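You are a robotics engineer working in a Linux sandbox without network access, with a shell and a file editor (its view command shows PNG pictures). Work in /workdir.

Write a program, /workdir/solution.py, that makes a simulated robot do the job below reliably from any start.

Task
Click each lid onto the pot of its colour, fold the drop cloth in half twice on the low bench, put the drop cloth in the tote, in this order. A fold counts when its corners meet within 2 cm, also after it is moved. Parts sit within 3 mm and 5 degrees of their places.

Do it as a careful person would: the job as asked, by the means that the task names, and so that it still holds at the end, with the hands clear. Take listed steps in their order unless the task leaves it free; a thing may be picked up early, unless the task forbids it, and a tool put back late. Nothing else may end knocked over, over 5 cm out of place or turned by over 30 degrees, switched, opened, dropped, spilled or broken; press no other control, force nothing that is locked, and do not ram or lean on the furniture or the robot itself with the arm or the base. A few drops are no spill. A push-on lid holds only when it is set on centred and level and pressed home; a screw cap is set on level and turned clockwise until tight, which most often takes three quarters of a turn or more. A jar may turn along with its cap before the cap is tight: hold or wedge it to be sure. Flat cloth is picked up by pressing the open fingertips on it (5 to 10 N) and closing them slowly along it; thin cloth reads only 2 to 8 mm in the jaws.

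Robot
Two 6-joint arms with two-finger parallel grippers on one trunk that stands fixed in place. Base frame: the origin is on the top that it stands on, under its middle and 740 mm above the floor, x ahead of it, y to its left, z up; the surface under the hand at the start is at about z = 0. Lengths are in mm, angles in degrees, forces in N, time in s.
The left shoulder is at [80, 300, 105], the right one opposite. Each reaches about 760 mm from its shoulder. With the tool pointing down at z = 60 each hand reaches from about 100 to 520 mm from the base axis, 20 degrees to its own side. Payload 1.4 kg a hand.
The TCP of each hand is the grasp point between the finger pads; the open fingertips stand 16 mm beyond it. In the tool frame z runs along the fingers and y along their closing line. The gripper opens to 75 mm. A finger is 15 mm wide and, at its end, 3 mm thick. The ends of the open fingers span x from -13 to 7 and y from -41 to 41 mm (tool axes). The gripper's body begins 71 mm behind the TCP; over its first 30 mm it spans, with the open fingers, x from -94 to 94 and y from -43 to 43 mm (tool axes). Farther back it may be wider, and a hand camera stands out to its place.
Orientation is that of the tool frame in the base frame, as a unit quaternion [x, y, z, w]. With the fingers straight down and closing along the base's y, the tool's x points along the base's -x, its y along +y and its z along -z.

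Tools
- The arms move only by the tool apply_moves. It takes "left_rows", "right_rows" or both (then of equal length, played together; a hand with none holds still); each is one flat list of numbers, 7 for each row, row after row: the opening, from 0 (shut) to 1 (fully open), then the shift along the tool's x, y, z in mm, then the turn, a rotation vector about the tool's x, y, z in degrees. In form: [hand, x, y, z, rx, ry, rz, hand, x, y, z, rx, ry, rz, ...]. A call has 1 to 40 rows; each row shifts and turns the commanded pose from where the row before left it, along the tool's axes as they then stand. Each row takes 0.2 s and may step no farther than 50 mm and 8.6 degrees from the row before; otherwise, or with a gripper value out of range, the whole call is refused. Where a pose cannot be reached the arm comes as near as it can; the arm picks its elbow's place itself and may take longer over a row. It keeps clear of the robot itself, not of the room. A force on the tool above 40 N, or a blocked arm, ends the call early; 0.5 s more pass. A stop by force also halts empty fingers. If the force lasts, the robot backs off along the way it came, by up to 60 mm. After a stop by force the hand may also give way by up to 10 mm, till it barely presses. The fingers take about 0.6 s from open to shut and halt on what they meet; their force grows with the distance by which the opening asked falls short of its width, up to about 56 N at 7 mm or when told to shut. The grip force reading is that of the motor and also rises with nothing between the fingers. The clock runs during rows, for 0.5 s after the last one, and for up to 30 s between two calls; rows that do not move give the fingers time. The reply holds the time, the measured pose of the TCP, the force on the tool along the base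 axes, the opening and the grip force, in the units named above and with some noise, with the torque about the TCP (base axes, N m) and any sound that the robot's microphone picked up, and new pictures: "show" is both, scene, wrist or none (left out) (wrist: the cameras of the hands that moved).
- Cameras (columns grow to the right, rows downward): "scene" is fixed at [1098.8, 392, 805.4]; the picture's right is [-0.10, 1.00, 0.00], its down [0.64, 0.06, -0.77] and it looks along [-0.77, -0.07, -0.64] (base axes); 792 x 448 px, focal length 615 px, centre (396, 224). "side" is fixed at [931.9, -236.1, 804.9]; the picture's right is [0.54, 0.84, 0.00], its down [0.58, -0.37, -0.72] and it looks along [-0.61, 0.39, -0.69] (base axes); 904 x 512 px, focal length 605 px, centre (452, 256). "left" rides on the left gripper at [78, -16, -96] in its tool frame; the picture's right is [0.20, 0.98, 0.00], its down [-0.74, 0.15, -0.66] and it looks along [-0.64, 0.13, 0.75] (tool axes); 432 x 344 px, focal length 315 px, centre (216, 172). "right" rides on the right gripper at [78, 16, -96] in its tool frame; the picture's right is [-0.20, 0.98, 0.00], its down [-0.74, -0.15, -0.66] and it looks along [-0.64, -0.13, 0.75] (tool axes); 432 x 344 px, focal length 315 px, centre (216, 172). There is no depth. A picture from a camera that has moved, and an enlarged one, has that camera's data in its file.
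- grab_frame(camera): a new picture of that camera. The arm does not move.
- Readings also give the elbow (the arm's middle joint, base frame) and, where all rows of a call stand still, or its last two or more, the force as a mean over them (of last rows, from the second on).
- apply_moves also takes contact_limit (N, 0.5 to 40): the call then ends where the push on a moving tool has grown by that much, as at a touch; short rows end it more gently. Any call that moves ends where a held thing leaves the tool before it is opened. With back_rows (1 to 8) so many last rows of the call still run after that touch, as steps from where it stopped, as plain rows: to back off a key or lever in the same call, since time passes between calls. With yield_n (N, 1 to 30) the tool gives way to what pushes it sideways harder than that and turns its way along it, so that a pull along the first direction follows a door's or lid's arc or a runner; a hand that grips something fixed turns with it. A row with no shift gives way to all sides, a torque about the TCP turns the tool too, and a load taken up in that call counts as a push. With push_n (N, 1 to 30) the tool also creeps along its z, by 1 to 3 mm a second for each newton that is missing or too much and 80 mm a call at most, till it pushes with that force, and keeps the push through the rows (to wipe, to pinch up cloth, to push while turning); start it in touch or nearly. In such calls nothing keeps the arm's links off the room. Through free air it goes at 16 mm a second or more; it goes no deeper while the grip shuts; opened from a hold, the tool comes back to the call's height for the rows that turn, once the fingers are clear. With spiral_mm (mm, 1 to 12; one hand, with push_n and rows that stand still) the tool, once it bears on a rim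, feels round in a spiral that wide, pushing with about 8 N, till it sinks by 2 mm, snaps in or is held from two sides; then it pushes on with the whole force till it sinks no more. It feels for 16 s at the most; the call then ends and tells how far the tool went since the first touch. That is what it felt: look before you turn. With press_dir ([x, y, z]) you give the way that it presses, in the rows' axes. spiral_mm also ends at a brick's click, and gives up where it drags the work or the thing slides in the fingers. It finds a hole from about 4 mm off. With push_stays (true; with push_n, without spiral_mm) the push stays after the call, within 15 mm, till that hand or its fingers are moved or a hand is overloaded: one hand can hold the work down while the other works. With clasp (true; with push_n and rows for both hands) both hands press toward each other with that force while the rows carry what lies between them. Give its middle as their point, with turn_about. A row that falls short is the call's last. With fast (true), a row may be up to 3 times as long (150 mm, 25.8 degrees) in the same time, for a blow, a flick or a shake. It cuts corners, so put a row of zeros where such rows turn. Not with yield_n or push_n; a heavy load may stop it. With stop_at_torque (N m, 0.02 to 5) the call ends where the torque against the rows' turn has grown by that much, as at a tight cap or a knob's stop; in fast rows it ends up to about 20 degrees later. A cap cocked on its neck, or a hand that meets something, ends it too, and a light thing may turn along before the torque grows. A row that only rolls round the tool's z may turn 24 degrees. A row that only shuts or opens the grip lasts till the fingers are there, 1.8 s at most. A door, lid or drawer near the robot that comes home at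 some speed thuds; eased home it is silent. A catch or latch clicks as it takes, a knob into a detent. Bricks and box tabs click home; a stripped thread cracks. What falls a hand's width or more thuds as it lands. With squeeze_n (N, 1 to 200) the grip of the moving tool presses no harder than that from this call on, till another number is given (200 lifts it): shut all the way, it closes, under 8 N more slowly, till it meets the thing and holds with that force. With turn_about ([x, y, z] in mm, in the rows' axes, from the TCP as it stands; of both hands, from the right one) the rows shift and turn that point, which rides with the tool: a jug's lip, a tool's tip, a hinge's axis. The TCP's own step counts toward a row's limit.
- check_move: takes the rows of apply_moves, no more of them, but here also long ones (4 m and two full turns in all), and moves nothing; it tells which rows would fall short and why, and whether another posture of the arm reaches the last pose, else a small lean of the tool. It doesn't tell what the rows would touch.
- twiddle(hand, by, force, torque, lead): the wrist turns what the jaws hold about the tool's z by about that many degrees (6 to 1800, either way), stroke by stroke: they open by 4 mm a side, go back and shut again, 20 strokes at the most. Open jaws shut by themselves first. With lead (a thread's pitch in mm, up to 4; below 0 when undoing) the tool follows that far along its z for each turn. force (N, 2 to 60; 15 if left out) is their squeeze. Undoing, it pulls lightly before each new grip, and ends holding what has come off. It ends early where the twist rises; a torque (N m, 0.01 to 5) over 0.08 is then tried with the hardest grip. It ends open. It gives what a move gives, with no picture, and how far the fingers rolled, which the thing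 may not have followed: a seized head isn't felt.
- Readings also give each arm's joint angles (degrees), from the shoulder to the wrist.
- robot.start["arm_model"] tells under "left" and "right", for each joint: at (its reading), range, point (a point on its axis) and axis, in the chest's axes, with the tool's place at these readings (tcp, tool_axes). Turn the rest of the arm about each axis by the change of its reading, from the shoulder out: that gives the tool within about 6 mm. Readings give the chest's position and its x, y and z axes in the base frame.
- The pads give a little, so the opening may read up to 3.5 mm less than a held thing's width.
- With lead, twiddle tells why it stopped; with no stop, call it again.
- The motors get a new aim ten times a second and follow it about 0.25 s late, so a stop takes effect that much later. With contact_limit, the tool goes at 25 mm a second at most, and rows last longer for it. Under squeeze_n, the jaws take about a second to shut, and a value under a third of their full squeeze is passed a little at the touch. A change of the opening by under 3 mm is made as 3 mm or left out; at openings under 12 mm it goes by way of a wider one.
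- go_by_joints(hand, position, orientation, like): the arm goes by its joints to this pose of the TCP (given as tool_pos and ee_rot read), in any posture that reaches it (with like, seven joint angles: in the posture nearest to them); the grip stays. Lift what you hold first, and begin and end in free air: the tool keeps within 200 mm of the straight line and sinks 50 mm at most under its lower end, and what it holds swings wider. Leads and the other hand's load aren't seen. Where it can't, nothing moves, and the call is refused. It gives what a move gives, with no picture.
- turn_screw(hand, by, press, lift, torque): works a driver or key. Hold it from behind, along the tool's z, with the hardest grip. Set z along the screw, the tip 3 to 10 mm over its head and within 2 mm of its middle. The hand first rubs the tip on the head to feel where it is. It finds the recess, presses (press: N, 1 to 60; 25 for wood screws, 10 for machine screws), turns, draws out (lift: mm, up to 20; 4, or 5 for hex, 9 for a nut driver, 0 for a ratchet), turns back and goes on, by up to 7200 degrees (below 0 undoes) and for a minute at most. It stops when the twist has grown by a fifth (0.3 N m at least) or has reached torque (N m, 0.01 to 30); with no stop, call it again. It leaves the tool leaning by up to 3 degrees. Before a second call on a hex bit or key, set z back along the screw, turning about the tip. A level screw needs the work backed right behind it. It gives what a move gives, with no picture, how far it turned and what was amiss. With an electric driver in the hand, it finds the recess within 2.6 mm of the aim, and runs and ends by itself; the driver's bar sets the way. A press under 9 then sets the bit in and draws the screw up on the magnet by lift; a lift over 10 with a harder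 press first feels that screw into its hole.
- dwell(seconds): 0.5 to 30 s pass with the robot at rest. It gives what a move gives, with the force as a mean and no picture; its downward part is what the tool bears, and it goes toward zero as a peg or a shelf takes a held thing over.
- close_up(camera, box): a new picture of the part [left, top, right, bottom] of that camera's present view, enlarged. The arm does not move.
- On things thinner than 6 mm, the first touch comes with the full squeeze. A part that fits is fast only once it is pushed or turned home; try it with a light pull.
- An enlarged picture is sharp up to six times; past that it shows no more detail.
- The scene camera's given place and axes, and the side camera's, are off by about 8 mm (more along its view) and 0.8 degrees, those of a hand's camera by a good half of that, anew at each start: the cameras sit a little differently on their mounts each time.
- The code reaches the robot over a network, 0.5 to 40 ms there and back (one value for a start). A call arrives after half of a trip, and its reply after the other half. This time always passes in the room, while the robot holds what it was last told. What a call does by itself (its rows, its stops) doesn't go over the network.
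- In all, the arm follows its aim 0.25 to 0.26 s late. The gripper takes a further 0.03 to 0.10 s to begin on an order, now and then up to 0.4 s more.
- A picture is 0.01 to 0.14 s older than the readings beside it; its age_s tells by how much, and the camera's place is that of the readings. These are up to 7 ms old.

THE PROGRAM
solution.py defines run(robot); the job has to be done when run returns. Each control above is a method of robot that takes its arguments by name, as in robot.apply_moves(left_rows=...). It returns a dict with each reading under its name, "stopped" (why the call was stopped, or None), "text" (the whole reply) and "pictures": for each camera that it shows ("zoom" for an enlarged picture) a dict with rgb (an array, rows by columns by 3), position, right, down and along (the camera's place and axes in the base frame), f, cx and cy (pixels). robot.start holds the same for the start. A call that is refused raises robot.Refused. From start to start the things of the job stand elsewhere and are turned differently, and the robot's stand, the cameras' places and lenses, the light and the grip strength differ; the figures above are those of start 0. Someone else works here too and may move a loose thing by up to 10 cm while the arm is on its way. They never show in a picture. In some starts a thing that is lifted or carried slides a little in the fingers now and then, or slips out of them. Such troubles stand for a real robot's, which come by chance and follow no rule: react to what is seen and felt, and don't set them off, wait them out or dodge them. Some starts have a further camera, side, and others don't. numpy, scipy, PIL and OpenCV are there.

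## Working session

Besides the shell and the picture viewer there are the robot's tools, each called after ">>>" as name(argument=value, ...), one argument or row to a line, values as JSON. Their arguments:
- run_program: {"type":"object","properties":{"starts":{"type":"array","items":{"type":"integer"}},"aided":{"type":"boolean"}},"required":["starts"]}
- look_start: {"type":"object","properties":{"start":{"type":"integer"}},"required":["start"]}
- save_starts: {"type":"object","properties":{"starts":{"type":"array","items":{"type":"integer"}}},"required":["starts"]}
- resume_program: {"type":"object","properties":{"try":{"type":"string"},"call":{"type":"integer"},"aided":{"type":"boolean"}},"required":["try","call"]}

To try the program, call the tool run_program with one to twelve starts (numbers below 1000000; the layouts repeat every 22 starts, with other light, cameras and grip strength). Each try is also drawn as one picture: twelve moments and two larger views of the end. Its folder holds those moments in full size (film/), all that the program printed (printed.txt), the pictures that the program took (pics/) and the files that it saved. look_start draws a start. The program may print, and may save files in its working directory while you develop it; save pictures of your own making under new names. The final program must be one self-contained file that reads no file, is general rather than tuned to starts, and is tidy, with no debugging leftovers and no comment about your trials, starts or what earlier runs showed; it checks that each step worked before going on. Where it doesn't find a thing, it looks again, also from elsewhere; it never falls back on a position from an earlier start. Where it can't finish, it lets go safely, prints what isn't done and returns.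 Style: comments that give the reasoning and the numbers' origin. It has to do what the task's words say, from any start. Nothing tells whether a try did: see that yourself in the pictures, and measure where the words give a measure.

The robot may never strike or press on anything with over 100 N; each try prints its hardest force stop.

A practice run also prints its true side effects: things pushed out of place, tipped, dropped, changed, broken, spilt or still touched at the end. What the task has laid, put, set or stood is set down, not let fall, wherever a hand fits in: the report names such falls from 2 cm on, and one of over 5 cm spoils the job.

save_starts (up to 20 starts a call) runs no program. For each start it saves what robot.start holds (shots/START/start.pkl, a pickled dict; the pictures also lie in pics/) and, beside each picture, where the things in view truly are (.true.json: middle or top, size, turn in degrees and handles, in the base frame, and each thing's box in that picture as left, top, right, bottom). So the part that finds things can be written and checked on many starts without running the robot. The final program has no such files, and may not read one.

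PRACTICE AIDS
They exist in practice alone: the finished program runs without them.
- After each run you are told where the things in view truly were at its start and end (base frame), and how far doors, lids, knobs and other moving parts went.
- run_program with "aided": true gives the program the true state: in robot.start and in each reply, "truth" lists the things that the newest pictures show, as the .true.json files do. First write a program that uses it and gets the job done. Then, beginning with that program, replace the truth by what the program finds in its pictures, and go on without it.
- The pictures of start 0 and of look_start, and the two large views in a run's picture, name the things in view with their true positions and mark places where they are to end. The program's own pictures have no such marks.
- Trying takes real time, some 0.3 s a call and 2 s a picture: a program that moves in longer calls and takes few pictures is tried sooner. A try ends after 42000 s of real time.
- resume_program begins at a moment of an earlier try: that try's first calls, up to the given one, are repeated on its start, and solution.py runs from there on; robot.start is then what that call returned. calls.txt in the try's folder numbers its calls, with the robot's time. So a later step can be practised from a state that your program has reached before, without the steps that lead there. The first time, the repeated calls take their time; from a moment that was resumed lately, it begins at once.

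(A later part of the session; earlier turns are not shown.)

```bash
cd /workdir; cat src/h_spread.py
```

```text
# ----------------------------------------------------------------------------
# Spreading the crumpled cloth: getting the two corners of a short edge in hand
# ----------------------------------------------------------------------------

LONG, SHORT = 480.0, 330.0  # the cloth's sides
DIAGONAL = np.hypot(LONG, SHORT)
# A hanging corner tucks itself under unless it is dragged from its first touch: the hands go
# 1.6 times as far ahead as they sink. These are the ends of their way: ahead of where the corner
# comes to lie, and up from where it just touches the bench.
FLAP_WAY = ((-100, 32), (125, -108))
GENTLY = (3, 6)  # easing out over a whole swing of the cloth leaves it hanging still
ALOFT = 540.0  # held this high, a long edge hangs clear of the pots
ANY_WAY = {"spread": 45, "both_ways": True}  # how a hand may face where that doesn't matter


class Hold:
    """How a hand has pinched a corner, relative to the corner's bisector. A pinch cannot turn
    over, so only one of the corner's edges can run to the other hand without a twist. The hold
    is fit if that one is known to be the short edge."""

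    def __init__(self, arm, corner):
        self.neat, self.fit = corner.flat, False
        self.inset = (arm.tip - corner.place) @ turn(2, corner.inward) * [1, 1, 0]
        self.yaw = wrap(yaw_of(arm.pose[1]) - corner.inward)
        self.setbacks = 0


class Frames:
    """Places on the bench with a way ahead; across runs from the far arm's side to the near
    arm's. Indexing picks some of them."""

    def __init__(self, origin, yaw, side):
        self.origin, self.yaw, self.side = origin, yaw, side

    def __getitem__(self, index):
        return Frames(self.origin[index], self.yaw[index], self.side)

    def __call__(self, ahead, across=0.0, up=0.0):
        ahead, across, up = (np.asarray(length)[..., None] for length in (ahead, across, up))
        return (self.origin + ahead * along(self.yaw)
                + across * self.side * along(self.yaw + np.pi / 2) + up * UP)

    def measure(self, place):
        """How far ahead and across a place lies."""
        return ((place - self.origin) @ turn(2, self.yaw))[:2] * [1, self.side]


def cheapest(frames, *stages):
    """The frame with the least sum of three costs. Each stage thins out the field for the
    next, dearer one."""
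    total = np.zeros(len(frames.yaw))
    for stage, most in zip(stages, (None, 1000, 1)):
        total = total + stage(frames)
        best = np.argsort(total)[:np.isfinite(total).sum()][:most]
        if not len(best):
            raise Trouble("the arms find no room for the cloth")
        frames, total = frames[best], total[best]
    note('frame', frames.origin[0], frames.yaw[0] / DEG, 'cost', total[0])
    return frames[0]


def outermost(places, way):
    """The tip of a patch of cloth in this direction, taken as a corner."""
    tip = places[(places @ way).argmax()]
    near = places[norm(places - tip) < 35]
    return Corner(tip, heading(unit(near.mean(0) - tip) - 0.4 * way))


class Spreader(Hands):
    # The cloth is worked on between board and tote. The arm next to that place is called the
    # near one; the far one only just gets there.
    @cached_property
    def middle(self):
        if not self.tote:
            raise Trouble("the tote is not in sight")
        return at_height((self.board + self.tote.place) / 2, 0)

    @cached_property
    def near(self):
        return min(self.arms, key=lambda arm: norm(arm.base - self.middle))

    @property
    def far(self):
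        return self.other(self.near)

    def frames(self, yaws):
        x, y, yaw = grid(np.arange(130, 620, 20.0), self.middle[1] + np.arange(-400, 401, 20),
                         yaws * DEG)
        return Frames(np.c_[x, y, 0 * x], yaw, self.near.side)

    def chart(self, shot, centre, half=150, step=1.25):
        keep(self, shot)
        return Chart(shot, at_height(centre, 0), half, self.room, step)

    def drapes(self, height):
        return [Layer(height)] + [Drape(arm.tip) for arm in self.arms if arm.hold]

    # -- taking hold and letting go -------------------------------------------

    def approach(self, arm, corner, inset, **options):
        """Brings the open fingers over a corner. Gives their attitude and the close view."""
        opening = 2 * inset + 17
        place = corner.place + inset * along(corner.inward)
        tool = self.plan_touch(arm, place, corner.inward, opening=opening, **options)
        self.set_jaws({arm: opening}, 2)
        self.among(self.drapes(35), lambda: self.travel(arm, arm.for_tip(place + 42 * UP, tool)))
        return tool, self.chart(self.hand_shot(arm), corner.place, 80, 0.75)

    def pinch(self, arm, corner, tool, inset):
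        """Scoops a corner up: the fingertips stand on the bench to both sides of it."""
        note('pinch', arm.name, corner, 'yaw', yaw_of(tool) / DEG, 'lean', np.arccos(-tool[2, 2]) / DEG)
        place = corner.place + inset * along(corner.inward)
        if self.room_for_fingers(place, tool, arm.opening) > 8 and self.squeeze_on(arm, place, tool):
            arm.hold = Hold(arm, corner)
        else:
            self.let_go([arm])
        return arm.hold is not None

    def take_end(self, arm, end, **options):
        """Pinches an end of the cloth, whatever its shape; after a miss, farther in."""
        for inset in (20, 45):
            tool, chart = self.approach(arm, end, 20, **options)
            seen = self.find_end(chart, end.place, end.inward, 30)
            if seen and (seen.flat or not end.flat):
                end = seen
            if inset > 20:
                end = Corner(end.place + (inset - 20) * along(end.inward), end.inward)
            if self.pinch(arm, end, tool, 20):
                return
        raise Trouble("the fingers missed the cloth")

    def try_corner(self, arm, corner, inset, **options):
        """Pinches a corner if it looks right from close by too. Gives it, or None."""
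        try:
            tool, chart = self.approach(arm, corner, inset, **options)
        except Trouble as trouble:
            note('no approach', corner, trouble)
            return None
        corners = chart.corners(corner.place, 30, corner.inward, 32 * DEG)
        note('close', corners)
        for close in corners[:1]:
            if close.flat or close.square and corner.flat:
                close.hems = np.maximum(close.hems, corner.hems)
                if self.pinch(arm, close, tool, inset):
                    return close
        return None

    def take_corner(self, arm, places, wanted=None, inset=20, **options):
        """Looks at these places in turn, and pinches the first flat corner that is wanted, or
        else another."""
        def candidates():
            others = []
            for place in places:
                self.set_jaws({arm: JAW})
                shot = self.look_at(arm, place, heading(place - arm.base), self.drapes(70), 300)
                corners = self.chart(shot, place, 180).corners(place, 160, 0, np.pi) if shot else []
                note('corners', arm.name, place, corners)
                for corner in corners:
                    if corner.likely and (not wanted or wanted(corner)):
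                        yield corner
                    elif corner.likely:
                        others.append(corner)
            yield from sorted(others, key=lambda corner: not corner.flat)

        tried = []
        for corner in candidates():
            if all(norm(corner.place - place) > 25 for place in tried):
                tried.append(corner.place)
                taken = self.try_corner(arm, corner, inset, **(options or ANY_WAY))
                if taken:
                    return taken
        return None

    def let_go(self, arms, height=110):
        self.set_jaws({arm: 45 for arm in arms})
        for arm in arms:
            arm.hold, arm.dropped = None, arm.tip
        self.carry({arm: [arm.tip + 15 * UP, at_height(arm.tip, max(arm.tip[2] + 20, height))]
                    for arm in arms}, speed=120)

    def put_down(self, arm):
        """Lowers what this hand holds onto free bench, and lets go."""
        other = self.other(arm)
        if not other.hold:
            self.among(self.drapes(100), lambda: self.park(at_height(arm.tip, 0)[None], [other]))
        places = self.frames(np.zeros(1)).origin
        cost = (norm(places - at_height(arm.tip, 0)) / 40
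                + shortfall(self.room(places), 60 + arm.tip[2] / 4, 20) / 8)
        for up in (50, min(arm.tip[2], 450)):
            cost += self.strain_aloft(arm, places + up * UP)
        if other.hold:
            cost += shortfall(norm((places - other.tip)[:, :2]), 280, 0) / 10
        for _ in range(3):
            place = places[cost.argmin()]
            cost += 20 * (norm(places - place) < 80)
            if arm.opening < 0.4 or arm.tip[2] < 70 and self.room(arm.tip) > 0:
                break
            with suppress(Trouble):
                self.carry({arm: [at_height(place, arm.tip[2]), place + 50 * UP]})
        with suppress(Trouble):
            self.let_go([arm])

    def regroup(self):
        """After a setback the better hold, if it is a true corner, gets one more attempt."""
        for arm in self.arms:
            if arm.opening < 0.4:
                arm.hold = None
        holders = [arm for arm in (self.near, self.far) if arm.hold]
        for arm in sorted(holders, key=lambda arm: (arm.hold.fit, arm.hold.neat)):
            arm.hold.setbacks += 1
            if self.other(arm).hold or not arm.hold.neat or arm.hold.setbacks > 2:
                self.put_down(arm)

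    # -- the cloth as it lies ---------------------------------------------------

    def find_cloth(self):
        """The places on the bench that the cloth covers."""
        field = square_round(self.middle, 300, 60, 0)
        self.among([Layer(100)], lambda: self.park(field[self.room(field) > 0]))
        shots = self.fixed_shots(box_corners(self.middle + 30 * UP, [300, 400, 30]))
        places = cloth_places([self.chart(shot, self.middle, 440, 3) for shot in shots])
        centre = places.mean(0) if len(places) > 200 else self.middle
        radial = heading(centre - self.near.base)
        self.set_jaws({self.near: JAW})
        shots += [self.look_at(self.near, centre, radial + off * DEG, [Layer(100)], 460)
                  for off in (-60, 60)]
        return cloth_places([self.chart(shot, centre, 340, 2.5) for shot in shots if shot])

    def take_any_end(self):
        """The near hand takes a flat corner, or else a thin end that sticks out: that is
        likely a single layer close to a corner."""
        arm, places = self.near, self.find_cloth()
        if len(places) < 400:
            raise Trouble("the cloth is not in sight")
        centre, options = places.mean(0), []
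        for way in RING[::2]:
            end = outermost(places, way)
            place = end.place + 20 * along(end.inward)
            # Behind the heap an end may be only its top; the end last held has led nowhere.
            cost = ((norm(places - end.place) < 70).sum() / 40 - norm(end.place - centre) / 20
                    + 3 * way @ unit(centre - arm.base) + shortfall(self.room(place), 40, 15)
                    + shortfall(norm(end.place - arm.dropped), 130, 0) / 3
                    + self.strain_at_bench(arm, place, end.inward, opening=60, **ANY_WAY)[0][0] / 4)
            options.append((cost, end))
        ends = []
        for cost, end in sorted(options, key=lambda option: option[0]):
            if cost < np.inf and all(norm(end.place - other.place) > 110 for other in ends):
                ends.append(end)
        if self.take_corner(arm, [end.place for end in ends[:4]]):
            return
        for end in ends[:3]:
            with suppress(Trouble):
                return self.take_end(arm, self.look_for_end(arm, end, 40) or end, **ANY_WAY)
        raise Trouble("no end of the cloth is to be had")

    def find_end(self, chart, near, inward, reach):
        """The cloth's end that points against this heading: a flat corner, or just its tip."""
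        places = cloth_places([chart])
        places = places[norm(places - near) < reach + 35]
        if len(places) * chart.step ** 2 < 300:
            return None
        tip = outermost(places, -along(inward))
        flat = [c for c in chart.corners(tip.place, 100, inward, 96 * DEG) if c.flat]
        return min(flat, key=lambda corner: norm(corner.place - tip.place), default=tip)

    def look_for_end(self, arm, expected, reach):
        """Follows the cloth's end with the camera, till it is in the middle of the view."""
        self.set_jaws({arm: JAW})
        end, place = None, expected.place
        for _ in range(3):
            shot = self.look_at(arm, place, expected.inward, self.drapes(60), 300)
            end = shot and self.find_end(self.chart(shot, place, 190), place, expected.inward, reach)
            if not end or norm(end.place - place) < 50 or norm(end.place - expected.place) > 150:
                break
            place = end.place
        return end

    # -- the tail: the lowest point of hanging cloth is at or near a corner -----

    def plan_tail(self, holder, taker, length):
        def lying(f):
            return sum(shortfall(self.room(f(ahead)), 80, least) for ahead, least
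                       in ((-60, 10), (0, 45), (150, -20))) / 10

        def holding(f):
            return (self.strain_aloft(holder, f(-70, 0, length + 20))
                    + self.strain_aloft(holder, f(240, 0, length - 190))
                    + np.abs(wrap(f.yaw - heading(f(0) - taker.base))) / (15 * DEG)
                    + shortfall(-norm(f(0) - at_height(taker.base, 0)), -480, -580) / 10)

        def taking(f):
            return sum(self.strain_at_bench(taker, f(ahead), f.yaw)[0] for ahead in (-30, 60)) / 2

        return cheapest(self.frames(np.arange(-90, 91, 15)), lying, holding, taking)

    def take_tail(self, holder):
        """Hangs the cloth from one hand and drags its tail onto the bench for the other. Gives
        about how much cloth is between them."""
        taker = self.other(holder)
        length = DIAGONAL - 40 if holder.hold.neat else 480 if holder.opening < 3.3 else 380
        for _ in range(3):
            frame = self.plan_tail(holder, taker, length)
            self.among(self.drapes(100), lambda: self.park(frame(0)[None], [taker]))
            self.carry({holder: [holder.tip + 50 * UP, frame(-70, 0, min(length + 100, 570))]}, speed=220)
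            self.shake(np.cross(UP, unit(at_height(holder.tip - holder.base, 0))))
            self.carry({holder: [frame(-70, 0, length + 20)]}, rest=8)
            self.carry({holder: [frame(90, 0, length - 75), frame(240, 0, length - 190)]}, speed=130)
            end = self.look_for_end(taker, Corner(frame(0), frame.yaw), 150)
            # A tail that has not touched the bench shows beyond the hand, or not at all.
            ahead = (end.place - frame(0)) @ along(frame.yaw) if end else 170
            length = np.clip(length - min(ahead, 170), 280, DIAGONAL)
            note('tail', frame(0), end, 'ahead', ahead, 'length', length)
            if ahead < 110:
                with suppress(Trouble):
                    self.take_end(taker, end, **ANY_WAY)
                    return length
        raise Trouble("the cloth's tail is not to be had")

    # -- two hands ------------------------------------------------------------

    def stretch(self, least):
        """Takes the hands apart in the air till the cloth holds them back, and shakes it out.
        Gives their distance."""
        far, near = self.far, self.near
        # Between the arms, and ahead enough for both to be at ease.
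        frame = Frames(np.array([380, near.side * (250 - least) / 3, ALOFT]), 0.0, near.side)
        goals = {far: frame(0), near: frame(0, least)}
        self.carry({arm: [arm.tip + 45 * UP * (arm.tip[2] < 400), goal] for arm, goal in goals.items()},
                   {arm: tool_axes(heading(goal - arm.base)) for arm, goal in goals.items()},
                   speed=200, rest=1)
        self.shake(along(0.0))
        span = norm(near.tip - far.tip)
        while span < DIAGONAL:
            self.carry({near: [near.tip + frame(0, 24) - frame(0)]}, speed=90, rest=1)
            gain, span = norm(near.tip - far.tip) - span, norm(near.tip - far.tip)
            if gain < 13:
                break
        self.carry({near: [near.tip + frame(0, -50) - frame(0)]})
        self.shake(along(0.0))
        return span

    def shake(self, way):
        """Swings the cloth to and fro near its own pace of about once a second. That throws
        off a flap that hangs over the held edge."""
        beats, aims = np.array([1, 0, -1, 0] * 3 + [0] * 4), {}
        for arm in (arm for arm in self.arms if arm.hold):
            strokes = {0: np.zeros(6)}
            for beat in (1, -1):
                q = arm.q
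                for reach in np.arange(1, 6) * 22:
                    farther = posture(arm, arm.tip + beat * reach * way, arm.pose[1], q)
                    if np.abs(farther - arm.q).max() > 28 * DEG or not self.is_free(arm, farther)[0]:
                        break
                    q = farther
                strokes[beat] = q - arm.q
            aims[arm] = [arm.aim + strokes[beat] for beat in beats]
            note('shake', arm.name, [int(norm(arm.forward(arm.q + strokes[b])[0] - arm.pose[0])) for b in (1, -1)])
        self.send(aims, fast=True)
        if any(arm.opening < 0.4 for arm in aims):
            raise Trouble("the cloth has slipped out")

    def plan_flap(self, taker, holds, inward):
        """The origin is where the corner comes to lie; inward is its bisector in the frame."""
        def lying(f):
            clear = sum(shortfall(self.room(f(*at)), wanted, least) for at, wanted, least in (
                ((-90, 0), 40, 5), ((0, 0), 90, 45), ((80, -70), 40, -10), ((80, 70), 40, -10)))
            # Where it hangs at first, the cloth has to keep off the trunk and the arms' feet.
            line = np.linspace(*(across for across, _ in holds.values()), 3)
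            return (clear + sum(shortfall(f(FLAP_WAY[0][0], at)[:, 0], 190, 110)
                                + shortfall(self.from_front(f(200, at)), 50, -np.inf) / 4 for at in line)) / 8

        def holding(f):
            return sum(self.strain_aloft(arm, f(ahead, across, max(up + rise, 50)))
                       for arm, (across, up) in holds.items() for ahead, rise in FLAP_WAY
                       ) + shortfall(-norm(f(0) - at_height(taker.base, 0)), -460, -580) / 12

        def taking(f):
            return sum(self.strain_at_bench(taker, f(*at), f.yaw + f.side * inward)[0]
                       for at in ((-30, 0), (45, 40), (45, -40))) / 3

        return cheapest(self.frames(np.arange(-40, 41, 10)), lying, holding, taking)

    def way_to_rest(self, arm, frame, across):
        """Lays the hand's end of the cloth down beyond the flap, if need be on pots or tote."""
        ahead, share, up = grid(np.arange(120, 301, 20), [1, 0.85, 0.7, 0.55], [50, 105, 140])
        places = frame(ahead, share * across, up)
        cost = (self.strain_aloft(arm, places) + up / 30 + 10 * (1 - share)
                + np.abs(ahead - 110 - 0.5 * arm.tip[2]) / 25
                + shortfall(self.from_front(places), 60, -np.inf) / 8
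                + np.where(up < 100, shortfall(self.room(places), 60, 30) / 8, 0))
        place = places[cost.argmin()]
        return [at_height(place, max(place[2], min(arm.tip[2], 105))), place]

    def regrip(self, taker, holds, inward, wanted):
        """Drags a hanging corner onto the bench, where it lies flat; one hand lets go and takes
        it. holds: how far across and up from that corner each hand is."""
        frame = self.plan_flap(taker, holds, inward)
        (back, high), (ahead, low) = FLAP_WAY
        above = np.clip(ALOFT - max(up for _, up in holds.values()), high, high + 50)
        self.carry({arm: [frame(back, across, up + above)] for arm, (across, up) in holds.items()},
                   speed=200, rest=2, ease=GENTLY)
        see(self, 'hang')
        self.carry({arm: [frame(back + 1, across, up + high), frame(ahead, across, max(up + low, 50))]
                    for arm, (across, up) in holds.items()}, speed=170)
        self.carry({arm: self.way_to_rest(arm, frame, across) for arm, (across, _) in holds.items()
                    if arm is taker or arm.tip[2] > 230})
        see(self, 'flaps')
        self.let_go([taker])
        toward = np.sign(holds[taker][0] - holds[self.other(taker)][0])
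        places = [frame(-25), frame(80, -70 * toward), frame(0, 110 * toward), frame(-90, -50 * toward),
                  frame(60, 210 * toward)]
        corner = self.take_corner(taker, places, lambda corner: wanted(corner, frame),
                                  inset=18, spread=30)
        if not corner:
            raise Trouble("no corner of the cloth lies flat")
        note('landed', (corner.place - frame(0)) @ turn(2, frame.yaw), wanted(corner, frame))
        return wanted(corner, frame)

    def take_flap(self, taker, span, edge):
        """One hand takes the corner that a short edge joins to the other hand's. That edge hangs
        at right angles to a held long edge, else at the angle that the span leaves it. Raising
        the taker lifts the other corners off the bench, and brings the far hand nearer."""
        keeper, way = self.other(taker), 1 if taker is self.near else -1
        if edge and span < LONG + 10:
            angle, tilt, length = 90 * DEG, 20 * DEG, SHORT - 11
        else:
            angle = np.arccos(np.clip(SHORT / (span + 30), SHORT / DIAGONAL, 0.77))
            tilt, length = (8 if taker is self.near else 20) * DEG, SHORT - 25  # a round ridge
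        holds = {keeper: length * np.array([-way * np.cos(angle - tilt), np.sin(angle - tilt)])}
        holds[taker] = holds[keeper] + max(span - 25, 230) * np.array([way * np.cos(tilt), np.sin(tilt)])
        self.regrip(taker, holds, way * (angle - tilt - 45 * DEG), lambda corner, frame: (
            norm(corner.place - taker.dropped) > 110 and norm(corner.place - keeper.tip) < SHORT + 25))

    def take_lower_corner(self, taker, span):
        """A fit hand changes to the corner at the end of its long edge. Laid down, that one shows
        its other face, so the new hold is fit as well, and diagonal to the other hand's."""
        way = 1 if taker is self.far else -1
        holds = {taker: (0, LONG - 11), self.other(taker): (way * max(span - 15, 230), LONG - 11)}
        meant = self.regrip(taker, holds, way * 45 * DEG,
                            lambda corner, frame: norm(corner.place - frame(20)) < 130)
        taker.hold.fit = meant

    def take_short_edge(self):
        """From the cloth as it lies or is held to its hanging untwisted by a short edge. A hand
        that takes a short edge's other end is fit by that; the hand that waits is not changed."""
        far, near = self.far, self.near
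        if not (far.hold or near.hold):
            self.take_any_end()
            see(self, 'end')
        least, fresh = 250, None
        if not (far.hold and near.hold):
            least = np.clip(self.take_tail(near if near.hold else far) - 130, 230, 450)
            see(self, 'tail %d' % least)
        for _ in range(7):
            span = self.stretch(least)
            short = span < SHORT + 50
            if short and fresh:
                fresh.hold.fit = True
            see(self, 'span %d' % span)
            fit = [arm for arm in (near, far) if arm.hold.fit]
            if short and len(fit) == 2:
                return
            if short and fit:
                self.take_lower_corner(fit[0], span)
                fresh = None
            else:
                edge, fresh = fresh is not None, far if near.hold.fit else near
                self.take_flap(fresh, span, edge)
            least = np.clip(norm(near.tip - far.tip) - 50, 250, 420)
        raise Trouble("the cloth does not open out")
```

```bash
cd /workdir; cat src/i_fold.py; cat exp/lab_flip.py
```

```text
# ----------------------------------------------------------------------------
# Folding: the cloth hangs by one edge, its lower half is dragged onto the bench,
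# and the hands come back over it to the lower edge.
# ----------------------------------------------------------------------------

HALF_LONG = LONG / 2 - 4  # the bend takes up a little
# A hanging edge digs in and rolls under, unless it is dragged for about 100 mm while it barely
# bears on the bench. The hands' way for that: ahead of where the edge comes to lie, and up from
# where it just touches.
DRAG_WAY = ((-85, 8), (115, -52))
DROP = 12.0  # let go this high, a corner has room to uncurl


def fit_edge(charts, frame, width):
    """The frame near this one whose open edge and sides part cloth from wood best, or None."""
    ahead, across, skew = grid(np.arange(-100, 171, 5), np.arange(-70, 71, 5), np.arange(-32, 33, 2) * DEG)
    frames = Frames(frame(ahead, width / 2 + across), frame.yaw + skew, frame.side)
    frames.origin = frames(0, -width / 2)
    if not charts:
        return None
    # 1 is cloth, -1 wood, 0 unseen.
    evidence = np.clip(sum(2 * chart.cloth - chart.seen for chart in charts), -1, 1)
    pairs = [((7, at), (-7, at)) for at in np.linspace(10, width - 10, 20)]
    pairs += [((at, side + way), (at, side - way)) for at in np.linspace(10, 100, 7)
              for side, way in ((0, 7), (width, -7))]
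    fits = sum(np.maximum(np.minimum(charts[0].at(evidence, frames(*inner)),
                                     -charts[0].at(evidence, frames(*outer))), 0) for inner, outer in pairs)
    fits -= np.abs(across) / 60  # with no side in view, the cloth is where it was meant to be
    near = fits > fits.max() - 1
    note('fit', fits.max(), near.sum(), frames.origin[near].mean(0), frames.origin[near].std(0), frames.yaw[near].mean() / DEG)
    if fits.max() < 8:
        return None
    return Frames(frames.origin[near].mean(0), frames.yaw[near].mean(), frame.side)


class Folder(Spreader):
    # A frame's origin is the far hand's corner of the open edge; the fold lies ahead.

    def inward(self, arm, frame):
        """The bisector of the open edge's corner on this arm's side."""
        return frame.yaw + (1 if arm is self.far else -1) * frame.side * np.pi / 4

    def frame_of(self, ends):
        """The frame whose open edge runs between these two places."""
        far, near, side = at_height(ends[self.far], 0), ends[self.near], self.near.side
        return Frames(far, heading(near - far) - side * np.pi / 2, side)

    def fence(self, arm, frame, span):
        """The way from this hand to the other one on an edge."""
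        return frame(0, span if arm is self.far else -span) - frame(0)

    def plan_fold(self, width, span, length, next_step):
        """next_step: the cost of what follows the fold, for frames."""
        ends = {self.far: (width - span) / 2, self.near: (width + span) / 2}

        def lying(f):
            rooms = [np.min([self.room(f(ahead, across)) for across in np.linspace(0, width, 4)], 0)
                     for ahead in (DRAG_WAY[0][0], -10, length / 4, length / 2 + 30)]
            return (shortfall(rooms[0], 30, -5) + sum(shortfall(room, 50, 5) for room in rooms[1:])) / 6

        def holding(f):
            return sum(self.strain_aloft(arm, f(ahead, across, up)) for arm, across in ends.items()
                       for ahead, up in ((DRAG_WAY[0][0], length - 20), (0.54 * length, 0.45 * length)))

        def taking(f):
            return sum(self.strain_at_bench(arm, f(ahead, across), self.inward(arm, f) + arm.hold.yaw,
                                            fence=self.fence(arm, f, span))[0]
                       for arm, across in ends.items() for ahead in (10, 50)) / 2 + next_step(f)

        return cheapest(self.frames(np.arange(-50, 51, 10)), lying, holding, taking)

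    def side_of(self, frame):
        """The frame whose open edge is the far side of the cloth that is folded once."""
        return Frames(frame(HALF_LONG), frame.yaw + frame.side * np.pi / 2, frame.side)

    def strain_at_side(self, frames):
        side = self.side_of(frames)
        return sum(self.strain_at_bench(arm, side(15, across - slide), self.inward(arm, side),
                                        fence=self.fence(arm, side, HALF_LONG - 30))[0]
                   for arm, across in ((self.far, 15), (self.near, HALF_LONG - 15))
                   for slide in (0, 40)) / 3

    def carry_edge(self, frame, width, span, stops, sags=(0, 0), **options):
        """Takes the held edge through these places (ahead, up); each hand lower by its sag."""
        ways = {arm: [frame(ahead, (width + side * span) / 2, up - sag) for ahead, up in stops]
                for arm, side, sag in zip((self.far, self.near), (-1, 1), sags)}
        self.carry(ways, **options)

    def look_back(self, arm, frame, width):
        """The hand turns about its fingertips till its camera sees the lower edge."""
        yaw, lean, swing = grid(np.arange(60, 151, 10), np.arange(-30, 46, 10), np.arange(-45, 46, 10))
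        inward = np.sign(self.inward(arm, frame) - frame.yaw)
        tools = tool_axes(frame.yaw + inward * yaw * DEG, lean * DEG, swing * DEG)
        q, mount = arm.for_tip(arm.tip, tools), self.mounts[arm]
        edge = frame(*grid(np.array([-40, 20, 80]), np.linspace(-30, width + 30, 9)))
        seen = (edge - arm.tip) @ tools @ mount.tool.T + mount.tcp + mount.tool @ TIP
        # The shut fingers hide a wedge below their tips.
        across, down = np.moveaxis(mount.pixel(seen) - mount.pixel(mount.tcp + mount.tool @ TIP), -1, 0)
        share = (mount.shows(seen, 8) & (np.abs(across) > 0.6 * down + 15)).mean(1)
        cost = (30 * (1 - share) + yaw / 30 + np.hypot(lean, swing) / 20
                + shortfall(arm.room_in_joints(q) / DEG, 12, 5)
                + shortfall(self.gap_between(arm, q), 40, 20) / 4)
        best = cost.argmin()
        note('look back', arm.name, cost[best], share[best], yaw[best], lean[best], swing[best])
        if np.isfinite(cost[best]) and share[best] > 0.15:
            _, axes = pose_line(arm.pose, (arm.pose[0], tools[best]))
            path = arm.for_tip(arm.tip, axes)
            self.follow({arm: path if np.isfinite(path).all() else joint_line(arm.q, q[best])})
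            return self.hand_shot(arm)
        return None

    def lay_lower_half(self, frame, width, span, hang, sags, wishes):
        """Gives the frame in which the lower edge has come to lie, if it shows."""
        (back, high), (ahead, low) = DRAG_WAY
        self.carry_edge(frame, width, span, [(back, hang + 30)], sags, wishes=wishes, speed=180,
                        rest=2, ease=GENTLY)
        see(self, 'hang')
        self.carry_edge(frame, width, span, [(back + 3, hang + high), (ahead, hang + low),
                                             (0.55 * hang, 0.5 * hang)], sags, speed=130)
        shots = [self.look_back(arm, frame, width) for arm in (self.far, self.near)]
        charts = [self.chart(shot, frame(50, width / 2), width / 2 + 130, 2.5) for shot in shots if shot]
        see(self, 'half')
        return fit_edge(charts, frame, width)

    def take_stack(self, arm, corner, inset, **options):
        """Pinches all the layers at a corner of the folded cloth. Gives the corner as seen."""
        for _ in range(4):
            tool, chart = self.approach(arm, corner, inset, **options)
            seen = chart.stack(corner, 40)
            if not seen:
                self.set_jaws({arm: JAW})
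                shot = self.look_at(arm, corner.place, corner.inward, self.drapes(50))
                corner = shot and self.chart(shot, corner.place, 170).stack(corner, 105) or corner
            elif norm(seen.place - corner.place) > 25:
                corner = seen
            elif self.pinch(arm, seen, tool, inset):
                keep(self, self.hand_shot(arm), 'shut')
                return seen
        raise Trouble("a corner of the folded cloth is not to be had")

    def find_lower_corners(self, frame, width, span, layered):
        """The hands creep back toward the lower edge till their cameras have its corners."""
        found = {}
        for ahead, up in ((50, 38), (30, 30), (10, 30)):
            self.carry_edge(frame, width, span, [(ahead, up)], speed=80)
            for arm, across in ((self.far, 0), (self.near, width)):
                chart = self.chart(self.hand_shot(arm), frame(0, across), 90, 0.75)
                expected = Corner(frame(0, across), self.inward(arm, frame))
                if layered:
                    corners = [chart.stack(expected, 45)]
                else:
                    corners = [c for c in chart.corners(expected.place, 55, expected.inward, 24 * DEG)
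                               if c.square and c.flat]
                note('lower', arm.name, frame(0, across), corners)
                if any(corners):
                    found[arm] = corners[0]
            if len(found) == 2:
                break
        return found

    def span_of(self, width):
        """The hands' distance when they hold an edge of this width."""
        return width - sum(arm.hold.inset[0] for arm in self.arms)

    def double_over(self, frame, width, length, layered=False):
        """Brings the held edge over the lower one. Gives that one's corners, if they lie flat."""
        arms, span, hang = (self.far, self.near), self.span_of(width), length - 11
        wishes = {arm: self.plan_touch(arm, frame(25, (width + side * span) / 2),
                                       self.inward(arm, frame) + arm.hold.yaw, alone=True,
                                       fence=self.fence(arm, frame, span))
                  for arm, side in zip(arms, (-1, 1))}
        # Cloth leaves a raised hand upward and loops over, unless just its tip is pinched.
        sags = np.array([30.0 * (arm.opening > 1.5) for arm in arms])
        aimed, lower = frame, {}
        for attempt in range(7):
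            if attempt:
                self.carry_edge(aimed, width, span - 15, [(130, 0.75 * hang), (20, hang + 30)], sags,
                                wishes=wishes, speed=180)
            laid = self.lay_lower_half(aimed, width, span, hang, sags, wishes)
            if not laid:
                continue
            ahead, across = np.transpose([frame.measure(laid(0, at)) - [0, at] for at in (0, width)])
            note('laid', ahead, across, 'sags', sags)
            # A side that hangs short touches late, and so lands too far ahead.
            sags = np.clip(sags + 0.75 * ahead, -20, 85)
            aimed = Frames(aimed(0, -across.mean()), frame.yaw, frame.side)
            if max(*np.abs(ahead), np.ptp(ahead), abs(across.mean())) > 35 + 10 * attempt:
                continue
            # On the way back the hands stay lower than they are ahead, which keeps the top layer taut.
            self.carry_edge(laid, width, span, [(0.5 * hang, 0.43 * hang), (0.3 * hang, 0.24 * hang)], speed=130)
            lower = self.find_lower_corners(laid, width, span, layered)
            if len(lower) == 2:
                return lower
        # A hold that is twisted after all folds its side of the cloth over.
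        for arm in arms:
            arm.hold.fit &= arm in lower
        return None

    def set_down_on(self, lower):
        """Lets the held corners go onto these. Gives how far from them they come to lie."""
        tips = {arm: c.place + turn(2, c.inward) @ arm.hold.inset + DROP * UP for arm, c in lower.items()}
        self.carry({arm: [tip + 8 * UP, tip + 2 * UP] for arm, tip in tips.items()}, speed=50, rest=1)
        for arm, tip in tips.items():
            self.settle(arm, tip, 2, 3)
            note('placed', arm.name, arm.tip - tip, 'yaw off', wrap(yaw_of(arm.pose[1]) - lower[arm].inward - arm.hold.yaw) / DEG)
            keep(self, self.hand_shot(arm))
        see(self, 'placed')
        self.let_go(self.arms, 45)
        see(self, 'folded')
        gaps = {}
        for arm, corner in lower.items():
            top = self.chart(self.hand_shot(arm), corner.place, 100, 0.75).top_corner(corner)
            gaps[arm] = np.inf if top is None else norm(top - corner.place)
            note('gap', arm.name, gaps[arm], 'top at', top, 'lower', corner.place)
        self.carry({arm: [at_height(arm.tip, 110)] for arm in self.arms})
        return gaps

    def fold_once(self):
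        for _ in range(3):
            self.take_short_edge()
            save(self, 'short')
            frame = self.plan_fold(SHORT, self.span_of(SHORT), LONG, self.strain_at_side)
            lower = self.double_over(frame, SHORT, LONG)
            if lower:
                self.set_down_on(lower)
                self.lower = lower
                save(self, 'once')
                return lower
        raise Trouble("the cloth's lower edge does not lie flat")

    def fold_again(self, lower):
        far, near = self.far, self.near
        frame = self.frame_of({arm: corner.place for arm, corner in lower.items()})
        length = norm(lower[far].place - lower[near].place)
        self.among(self.drapes(50), lambda: self.park(frame(0)[None], [far]))
        side = self.side_of(frame)
        # The open corners first: the other pinch draws at the cloth, and could part them.
        pair = self.take_stack(near, Corner(frame(0), self.inward(near, side)), 20,
                               fence=self.fence(near, side, HALF_LONG - 30))
        bend = self.take_stack(far, Corner(side(0), self.inward(far, side)), 18)
        width = norm(pair.place - bend.place)
        see(self, 'side %d' % width)
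        frame = self.plan_fold(width, self.span_of(width), length, lambda f: self.strain_at_bench(
            self.stower, f(20, width - 20), self.inward(near, f), opening=JAW)[0])
        self.carry({arm: [arm.tip + 60 * UP] for arm in self.arms})
        see(self, 'raised')
        lower = self.double_over(frame, width, length, layered=True)
        if not lower:
            raise Trouble("the folded cloth does not lie flat")
        self.set_down_on(lower)
        self.lower = lower
        save(self, 'twice')
        return lower[near]

    # -- into the tote --------------------------------------------------------

    @property
    def stower(self):
        return min(self.arms, key=lambda arm: norm(arm.base - self.tote.place))

    def plan_stow(self, arm):
        """The frame of the folded cloth in the tote and the hand's attitude at its corners."""
        best = np.inf, None, None
        for flip, skew, ahead, across in itertools.product((-90, 90), (0, -6, 6), (0, -12, 12), (0, -12, 12)):
            frame = Frames(self.tote.place * [1, 1, 0], heading(self.tote.axes[:, 0]) + (flip + skew) * DEG, self.near.side)
            frame.origin = frame(ahead - SHORT / 4, across - HALF_LONG / 2, Tote.FLOOR)
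            inward = self.inward(self.near, frame)
            tip = frame(0, HALF_LONG, 8) + turn(2, inward) @ arm.hold.inset
            off, lean, swing = grid(np.arange(-30, 31, 10), np.arange(-20, 41, 10), np.arange(-30, 31, 10))
            tools = tool_axes(inward + arm.hold.yaw + off * DEG, lean * DEG, swing * DEG)
            q = arm.for_tip(tip, tools)
            cost = (np.abs(off) / 5 + np.abs(lean - 8) / 8 + np.abs(swing) / 5 + np.hypot(ahead, across) / 5 + abs(skew) / 2
                    + shortfall(arm.room_in_joints(q) / DEG, 16, 9)
                    + shortfall(self.clearance(arm, q, 40, touch=30, ignore=[self.tote]), 20, 4) / 3)
            centres, radii = arm.bulk(np.nan_to_num(q), 40)
            cost += shortfall((self.tote.distance(centres + 12 * UP * (radii < 6)[:, None]) - radii).min(-1), 14, 5)
            if cost.min() < best[0]:
                best = cost.min(), frame, tools[cost.argmin()]
        if best[1] is None:
            raise Trouble("the tote stands out of reach")
        note('stow', best[0], best[1].origin, best[1].yaw / DEG)
        return best[1:]

    def stow(self, corner):
        """One hand pinches the four corners together, so that they cannot part, and drags the
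        cloth into the tote from one end to the other."""
        arm = self.stower
        self.among(self.drapes(50), lambda: self.park(corner.place[None], [self.other(arm)]))
        self.take_stack(arm, corner, 24)
        frame, tool = self.plan_stow(arm)
        tip = frame(0, HALF_LONG, 8) + turn(2, self.inward(self.near, frame)) @ arm.hold.inset
        tail = frame(SHORT / 2, 0)
        hang, way = norm(tail - tip), unit(at_height(tip - tail, 0))
        high = hang + Tote.HEIGHT + 30
        self.carry({arm: [arm.tip + 0.3 * hang * along(corner.inward) + 0.5 * hang * UP,
                          at_height(arm.tip + 0.5 * hang * along(corner.inward), high)]})
        see(self, 'lifted')
        self.carry({arm: [at_height(tail + 20 * way, high)]}, {arm: tool}, speed=180, rest=6)
        see(self, 'over')
        self.carry({arm: [tail + 20 * way + hang * UP, tail + hang * (0.45 * way + 0.62 * UP),
                          tail + hang * (0.85 * way + 0.25 * UP), tip + 6 * UP]}, speed=100, rest=1)
        self.settle(arm, tip, 3, 2)
        see(self, 'in')
        self.let_go([arm])
        see(self, 'stowed')
def inspect(m,places):
    m.among(m.drapes(50),lambda:m.park(np.array(places),[m.far]))
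    m.set_jaws({m.near:JAW})
    for p in places:
        s=m.look_at(m.near,p,heading(p-m.near.base),m.drapes(50),220)
        if s: keep(m,s,'look')
def scoop(m,arm,corner,inset,tool):
    place=corner.place+inset*along(corner.inward)
    m.set_jaws({arm:2*inset+20},2)
    m.among(m.drapes(25),lambda:m.travel(arm,arm.for_tip(place+42*UP,tool)))
    keep(m,m.hand_shot(arm),'above')
    m.pinch(arm,corner,tool,inset);keep(m,m.hand_shot(arm),'shut')
def main(robot):
    m=load(robot,'049_start4',Folder,'once');m.take(robot.start)
    lower=m.lower;far,near=m.far,m.near
    frame=m.frame_of({arm:c.place for arm,c in lower.items()})
    L=norm(lower[far].place-lower[near].place)
    m.among(m.drapes(50),lambda:m.park(frame(0)[None],[far]))
    side=m.side_of(frame);x=side(0,190)-side(0)
    pair=Corner(V(222,78,1),m.inward(near,side))
    scoop(m,near,pair,INSET,tool_axes(pair.inward,38*DEG))
    bend=m.take_stack(far,Corner(side(0),m.inward(far,side)),INSET-2,fence=x)
    c=along(side.yaw);start={a:at_height(a.tip,0) for a in m.arms}
    def go(stops,short=0,**k): m.carry({a:[start[a]+(s-short*(a is far))*c+z*UP for s,z in stops] for a in (far,near)},**k)
    go([(0,50),(-30,175)],speed=100,wishes={near:tool_axes(50*DEG,10*DEG)});see(m,'dragged')
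    t=truth_corners(m);target=t[t[:,2].argsort()[0]]
    end=(target-start[near])@c;fold=end-L/2;note('end',end)
    wishes={near:tool_axes(YAW*DEG,-40*DEG,-10*DEG),far:tool_axes(81*DEG,50*DEG)}
    go([(fold+10,L/2-35),(end-75,62)],short=SHORT_FAR,speed=100,wishes=wishes);see(m,'over')
    go([(end-SHORT_BY,HIGH)],short=SHORT_FAR,speed=60,rest=1);see(m,'placed')
    for a in m.arms: keep(m,m.hand_shot(a),'placed');note('tip',a.name,a.tip,side.measure(a.tip))
    m.set_jaws({a:45 for a in m.arms},2);m.wait(near,2);see(m,'opened')
    for a in m.arms: keep(m,m.hand_shot(a),'opened');a.hold=None
    m.carry({a:[a.tip+35*c+12*UP,at_height(a.tip+40*c,120)] for a in m.arms},speed=70)
    inspect(m,[side(end,220),side(end,10)])
    m.among(m.drapes(50),lambda:m.park(np.array([side(end,0),side(end,220),side(fold,0),side(fold,220)])))
    see(m,'folded');note([side.measure(p) for p in truth_corners(m)])
    m.side=side;save(m,'twice')
```

```bash
cd /workdir; cat exp/lab_stow.py exp/cross.py exp/util.py dev/devtools.py mk.sh build.py exp/e3.py
```

```text
def main(robot):
    m=load(robot,'052_start4',Folder,'twice');m.take(robot.start);side=m.side;a=m.near
    corner=Corner(V(307,279,1),side.yaw-135*DEG)
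    cross(m,a,corner,50,18,5,22,10);keep(m,m.hand_shot(a),'shut');see(m,'shut')
    u=along(15*DEG);v=along(105*DEG);T=lambda p,q,z:at_height(m.tote.place,z)+p*u+q*v
    y0=yaw_of(a.wish)/DEG;note('yaw',y0)
    def wish(y,l): return {a:tool_axes((y0+y)*DEG,l*DEG)}
    m.carry({a:[V(315,280,25)]},speed=50);keep(m,m.hand_shot(a),'up');see(m,'0')
    m.carry({a:[V(340,330,35),V(400,400,60)]},wish(-10,10),speed=70);see(m,'1')
    m.carry({a:[T(40,-150,85),T(55,-70,90)]},wish(-20,15),speed=70);see(m,'2')
    m.carry({a:[T(50,20,70),T(20,70,55)]},wish(5,20),speed=70);see(m,'3')
    m.carry({a:[T(-40,85,35),T(-100,72,14)]},wish(30,15),speed=70,rest=1);see(m,'4')
    m.let_go([a])
    m.set_jaws({a:JAW})
    for p,d in ((m.tote.place*[1,1,0],380),(T(-110,80,0),220)):
        s=m.look_at(a,p,heading(p-a.base),m.drapes(70),d)
        if s: keep(m,s,'look')
    see(m,'end');save(m,'in')
def cross(m,arm,corner,inner,outer,tilt,follow,force):
    w=along(corner.inward);opening=inner+outer;place=corner.place+(inner-outer)/2*w
    opts=[]
    for s in (-1,1):
        c,t=m.strain_at_bench(arm,place,corner.inward+s*np.pi/2,spread=0,opening=opening);opts.append((c[0],s,t[0]))
    c,s,tool=min(opts,key=lambda o:o[0])
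    tool=from_rotvec(np.cross(w,UP)*tilt*DEG)@tool
    m.set_jaws({arm:opening},2)
    m.among(m.drapes(25),lambda:m.travel(arm,arm.for_tip(place+42*UP,tool)))
    m.straight(arm,place+8*UP-tool@TIP,tool,speed=50,rest=1);m.settle(arm,place+7*UP,2,3)
    m.dip(arm,arm.tip[2]-place[2]);rest=arm.aim;m.bear(arm,-force*UP,rest)
    note('pressed',arm.tip-place,m.reply[arm.name+'_force'],'level',np.arcsin(arm.pose[1][2,1])/DEG,'s',s);keep(m,m.hand_shot(arm),'pressed')
    J=arm.jacobian(arm.q,arm.tip);step=np.r_[np.linalg.solve(J[:,:3],follow*w),0,0,0]
    t=np.clip(np.arange(1,9)/5,0,1)[:,None];stir=np.outer(np.arange(8)%2,np.eye(6)[5])*0.3*DEG
    m.send({arm:arm.aim+stir+t*step},{arm:np.zeros(8)},squeeze_n=50)
    m.bear(arm,0*UP,rest+step,2);arm.wish=tool
    note('shut',(arm.tip-place)@turn(2,corner.inward),arm.opening,arm.squeeze)
def V(*a): return np.array(a,float)
def truth_corners(m): return np.array([t for t in m.robot.truth if t['name']=='drop cloth'][0]['own_corners'])
def see(m,text):
    if not m.robot.truth: return note('##',text,'t=%.0f'%m.reply['clock'])
    t=[]
    for s in m.fixed_shots():
        keep(m,s,text);t=[t for t in m.robot.truth if t['name']=='drop cloth'] or t
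    if not t: note('##',text,'not in view');return
    c=np.array(t[0]['own_corners'])
    note('##',text,'t=%.0f'%m.reply['clock'],c.astype(int).tolist(),'sides',norm(c-np.roll(c,-1,0)).astype(int),[(a.name[0],int(norm(c-a.tip).argmin()),int(norm(c-a.tip).min()),a.opening,'F' if a.hold.fit else 'N' if a.hold.neat else 'r') for a in m.arms if a.hold])
import pickle, time, traceback, sys, os
np.set_printoptions(precision=1, suppress=True, linewidth=170)
_take = Mover.take
def take(self, reply):
    _take(self, reply)
    extra = [l for l in reply['text'].split('\n') if not any(l.startswith(a) for a in ('clock', 'stops so far', 'left_', 'right_', 'chest', 'left joints', 'right joints', 'pics/', 'picture', 'Picture'))]
    if (extra or reply['stopped']) and not os.environ.get('QUIET'): note('   !', reply['clock'], reply['stopped'], [e[:150] for e in extra])
Mover.take = take
def slim(r):
    return dict(r, pictures={c: dict(p, rgb=int(p['rgb'].sum(dtype=np.int64))) for c, p in r.get('pictures', {}).items()})
class Recorder:
    def __init__(s, robot):
        s._r = robot; s.start = robot.start; s.Refused = robot.Refused; s.n = 0
        s._f = open('replies.pkl', 'wb'); pickle.dump(('start', {}, slim(robot.start)), s._f); s.truth = robot.start.get('truth')
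    def __getattr__(s, name):
        def call(**k):
            r = getattr(s._r, name)(**k); s.n += 1; CALLS[0] = s.n
            pickle.dump((name, k, slim(r)), s._f); s._f.flush()
            if r.get('truth'): s.truth = r['truth']
            return r
        return call
def run(robot):
    main(robot if type(robot).__name__ == 'Replay' else Recorder(robot))
LOG = []
def note(*a):
    line = ' '.join('%.2f' % x if isinstance(x, float) else str(x) for x in a)
    if os.environ.get('QUIET'): return
    if os.path.basename(os.getcwd()) == 'dev': print(line)
    else: open('notes.txt', 'a').write('%d: %s\n' % (CALLS[0], line))
CALLS = [0]
class _P(pickle.Pickler):
    def persistent_id(s, o):
        if isinstance(o, type) and globals().get(o.__name__) is o and o.__module__ == _P.__module__: return o.__name__
        if isinstance(o, Recorder): return 'robot'
def save(m, name='state'):
    m.sightings = []
    for s in [*m.wide.values(), *m.mounts.values()]: s.__dict__.pop('scores', None); s.__dict__.pop('tints', None)
    _P(open(name + '.pkl', 'wb')).dump(m.__dict__); print('saved', name, 'after own call', CALLS[0])
def load(robot, run, kind, name='state'):
    import glob
    class U(pickle.Unpickler):
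        def persistent_load(s, n): return robot if n == 'robot' else globals()[n]
    d = U(open(glob.glob('/workdir/runs/%s*/%s.pkl' % (run, name))[0], 'rb')).load()
    m = kind.__new__(kind); m.__dict__.update(d); return m
def cloth(m, text=''):
    t = [t for t in m.robot.truth if t['name'] == 'drop cloth']
    if not t: print(text, 'cloth not in view'); return None
    c = np.array(t[0]['own_corners']); print(text, 't=%.0f' % m.reply['clock'], c.astype(int).tolist(), 'sides', norm(c - np.roll(c, -1, 0)), 'open', t[0]['lies_open'], 'top', t[0]['top_z']); return c
def peek(m, text='', box=None):
    n = 'side' if 'side' in m.wide else 'scene'
    m.robot.grab_frame(camera=n); return cloth(m, text)
def keep(m, shot, tag=''):
    if os.path.basename(os.getcwd()) == 'dev' or not m.robot.truth: return
    t = [t for t in m.robot.truth if t['name'] == 'drop cloth']
    d = dict(rgb=shot.rgb, place=shot.place, axes=shot.axes, f=shot.f, centre=shot.centre, hidden=np.packbits(shot.hidden > 0), hand=isinstance(shot, HandShot), tag=tag, call=CALLS[0],
             corners=np.array(t[0]['own_corners']) if t else None, middle=t[0]['centre'] if t else None)
    pickle.dump(d, open('kept.pkl', 'ab'))
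cd /workdir; cat exp/util.py - > exp/_x.py; python3 build.py exp/_x.py
import sys,glob,re
src=''.join(open(f).read() for f in sorted(glob.glob('/workdir/src/[a-y]_*.py')))
open('/workdir/dev/lib.py','w').write(src+'\ndef note(*a): print(*a)\ndef keep(*a): pass\ndef see(*a): pass\n')
if len(sys.argv)>1:
    open('/workdir/solution.py','w').write(src+'\n\n'+open('/workdir/dev/devtools.py').read()+'\n\n'+open(sys.argv[1]).read())
else:
    src+=open(glob.glob('/workdir/src/z_*.py')[0]).read()
    open('/workdir/solution.py','w').write(re.sub(r'(?m)^ *(note|keep|see)\(.*\n','',src))
def main(robot):
    m=LidFitter(robot);m.survey();note('surveyed')
    print(m.fit_lids())
    m.park(square_round(m.board,160,40,20))
```

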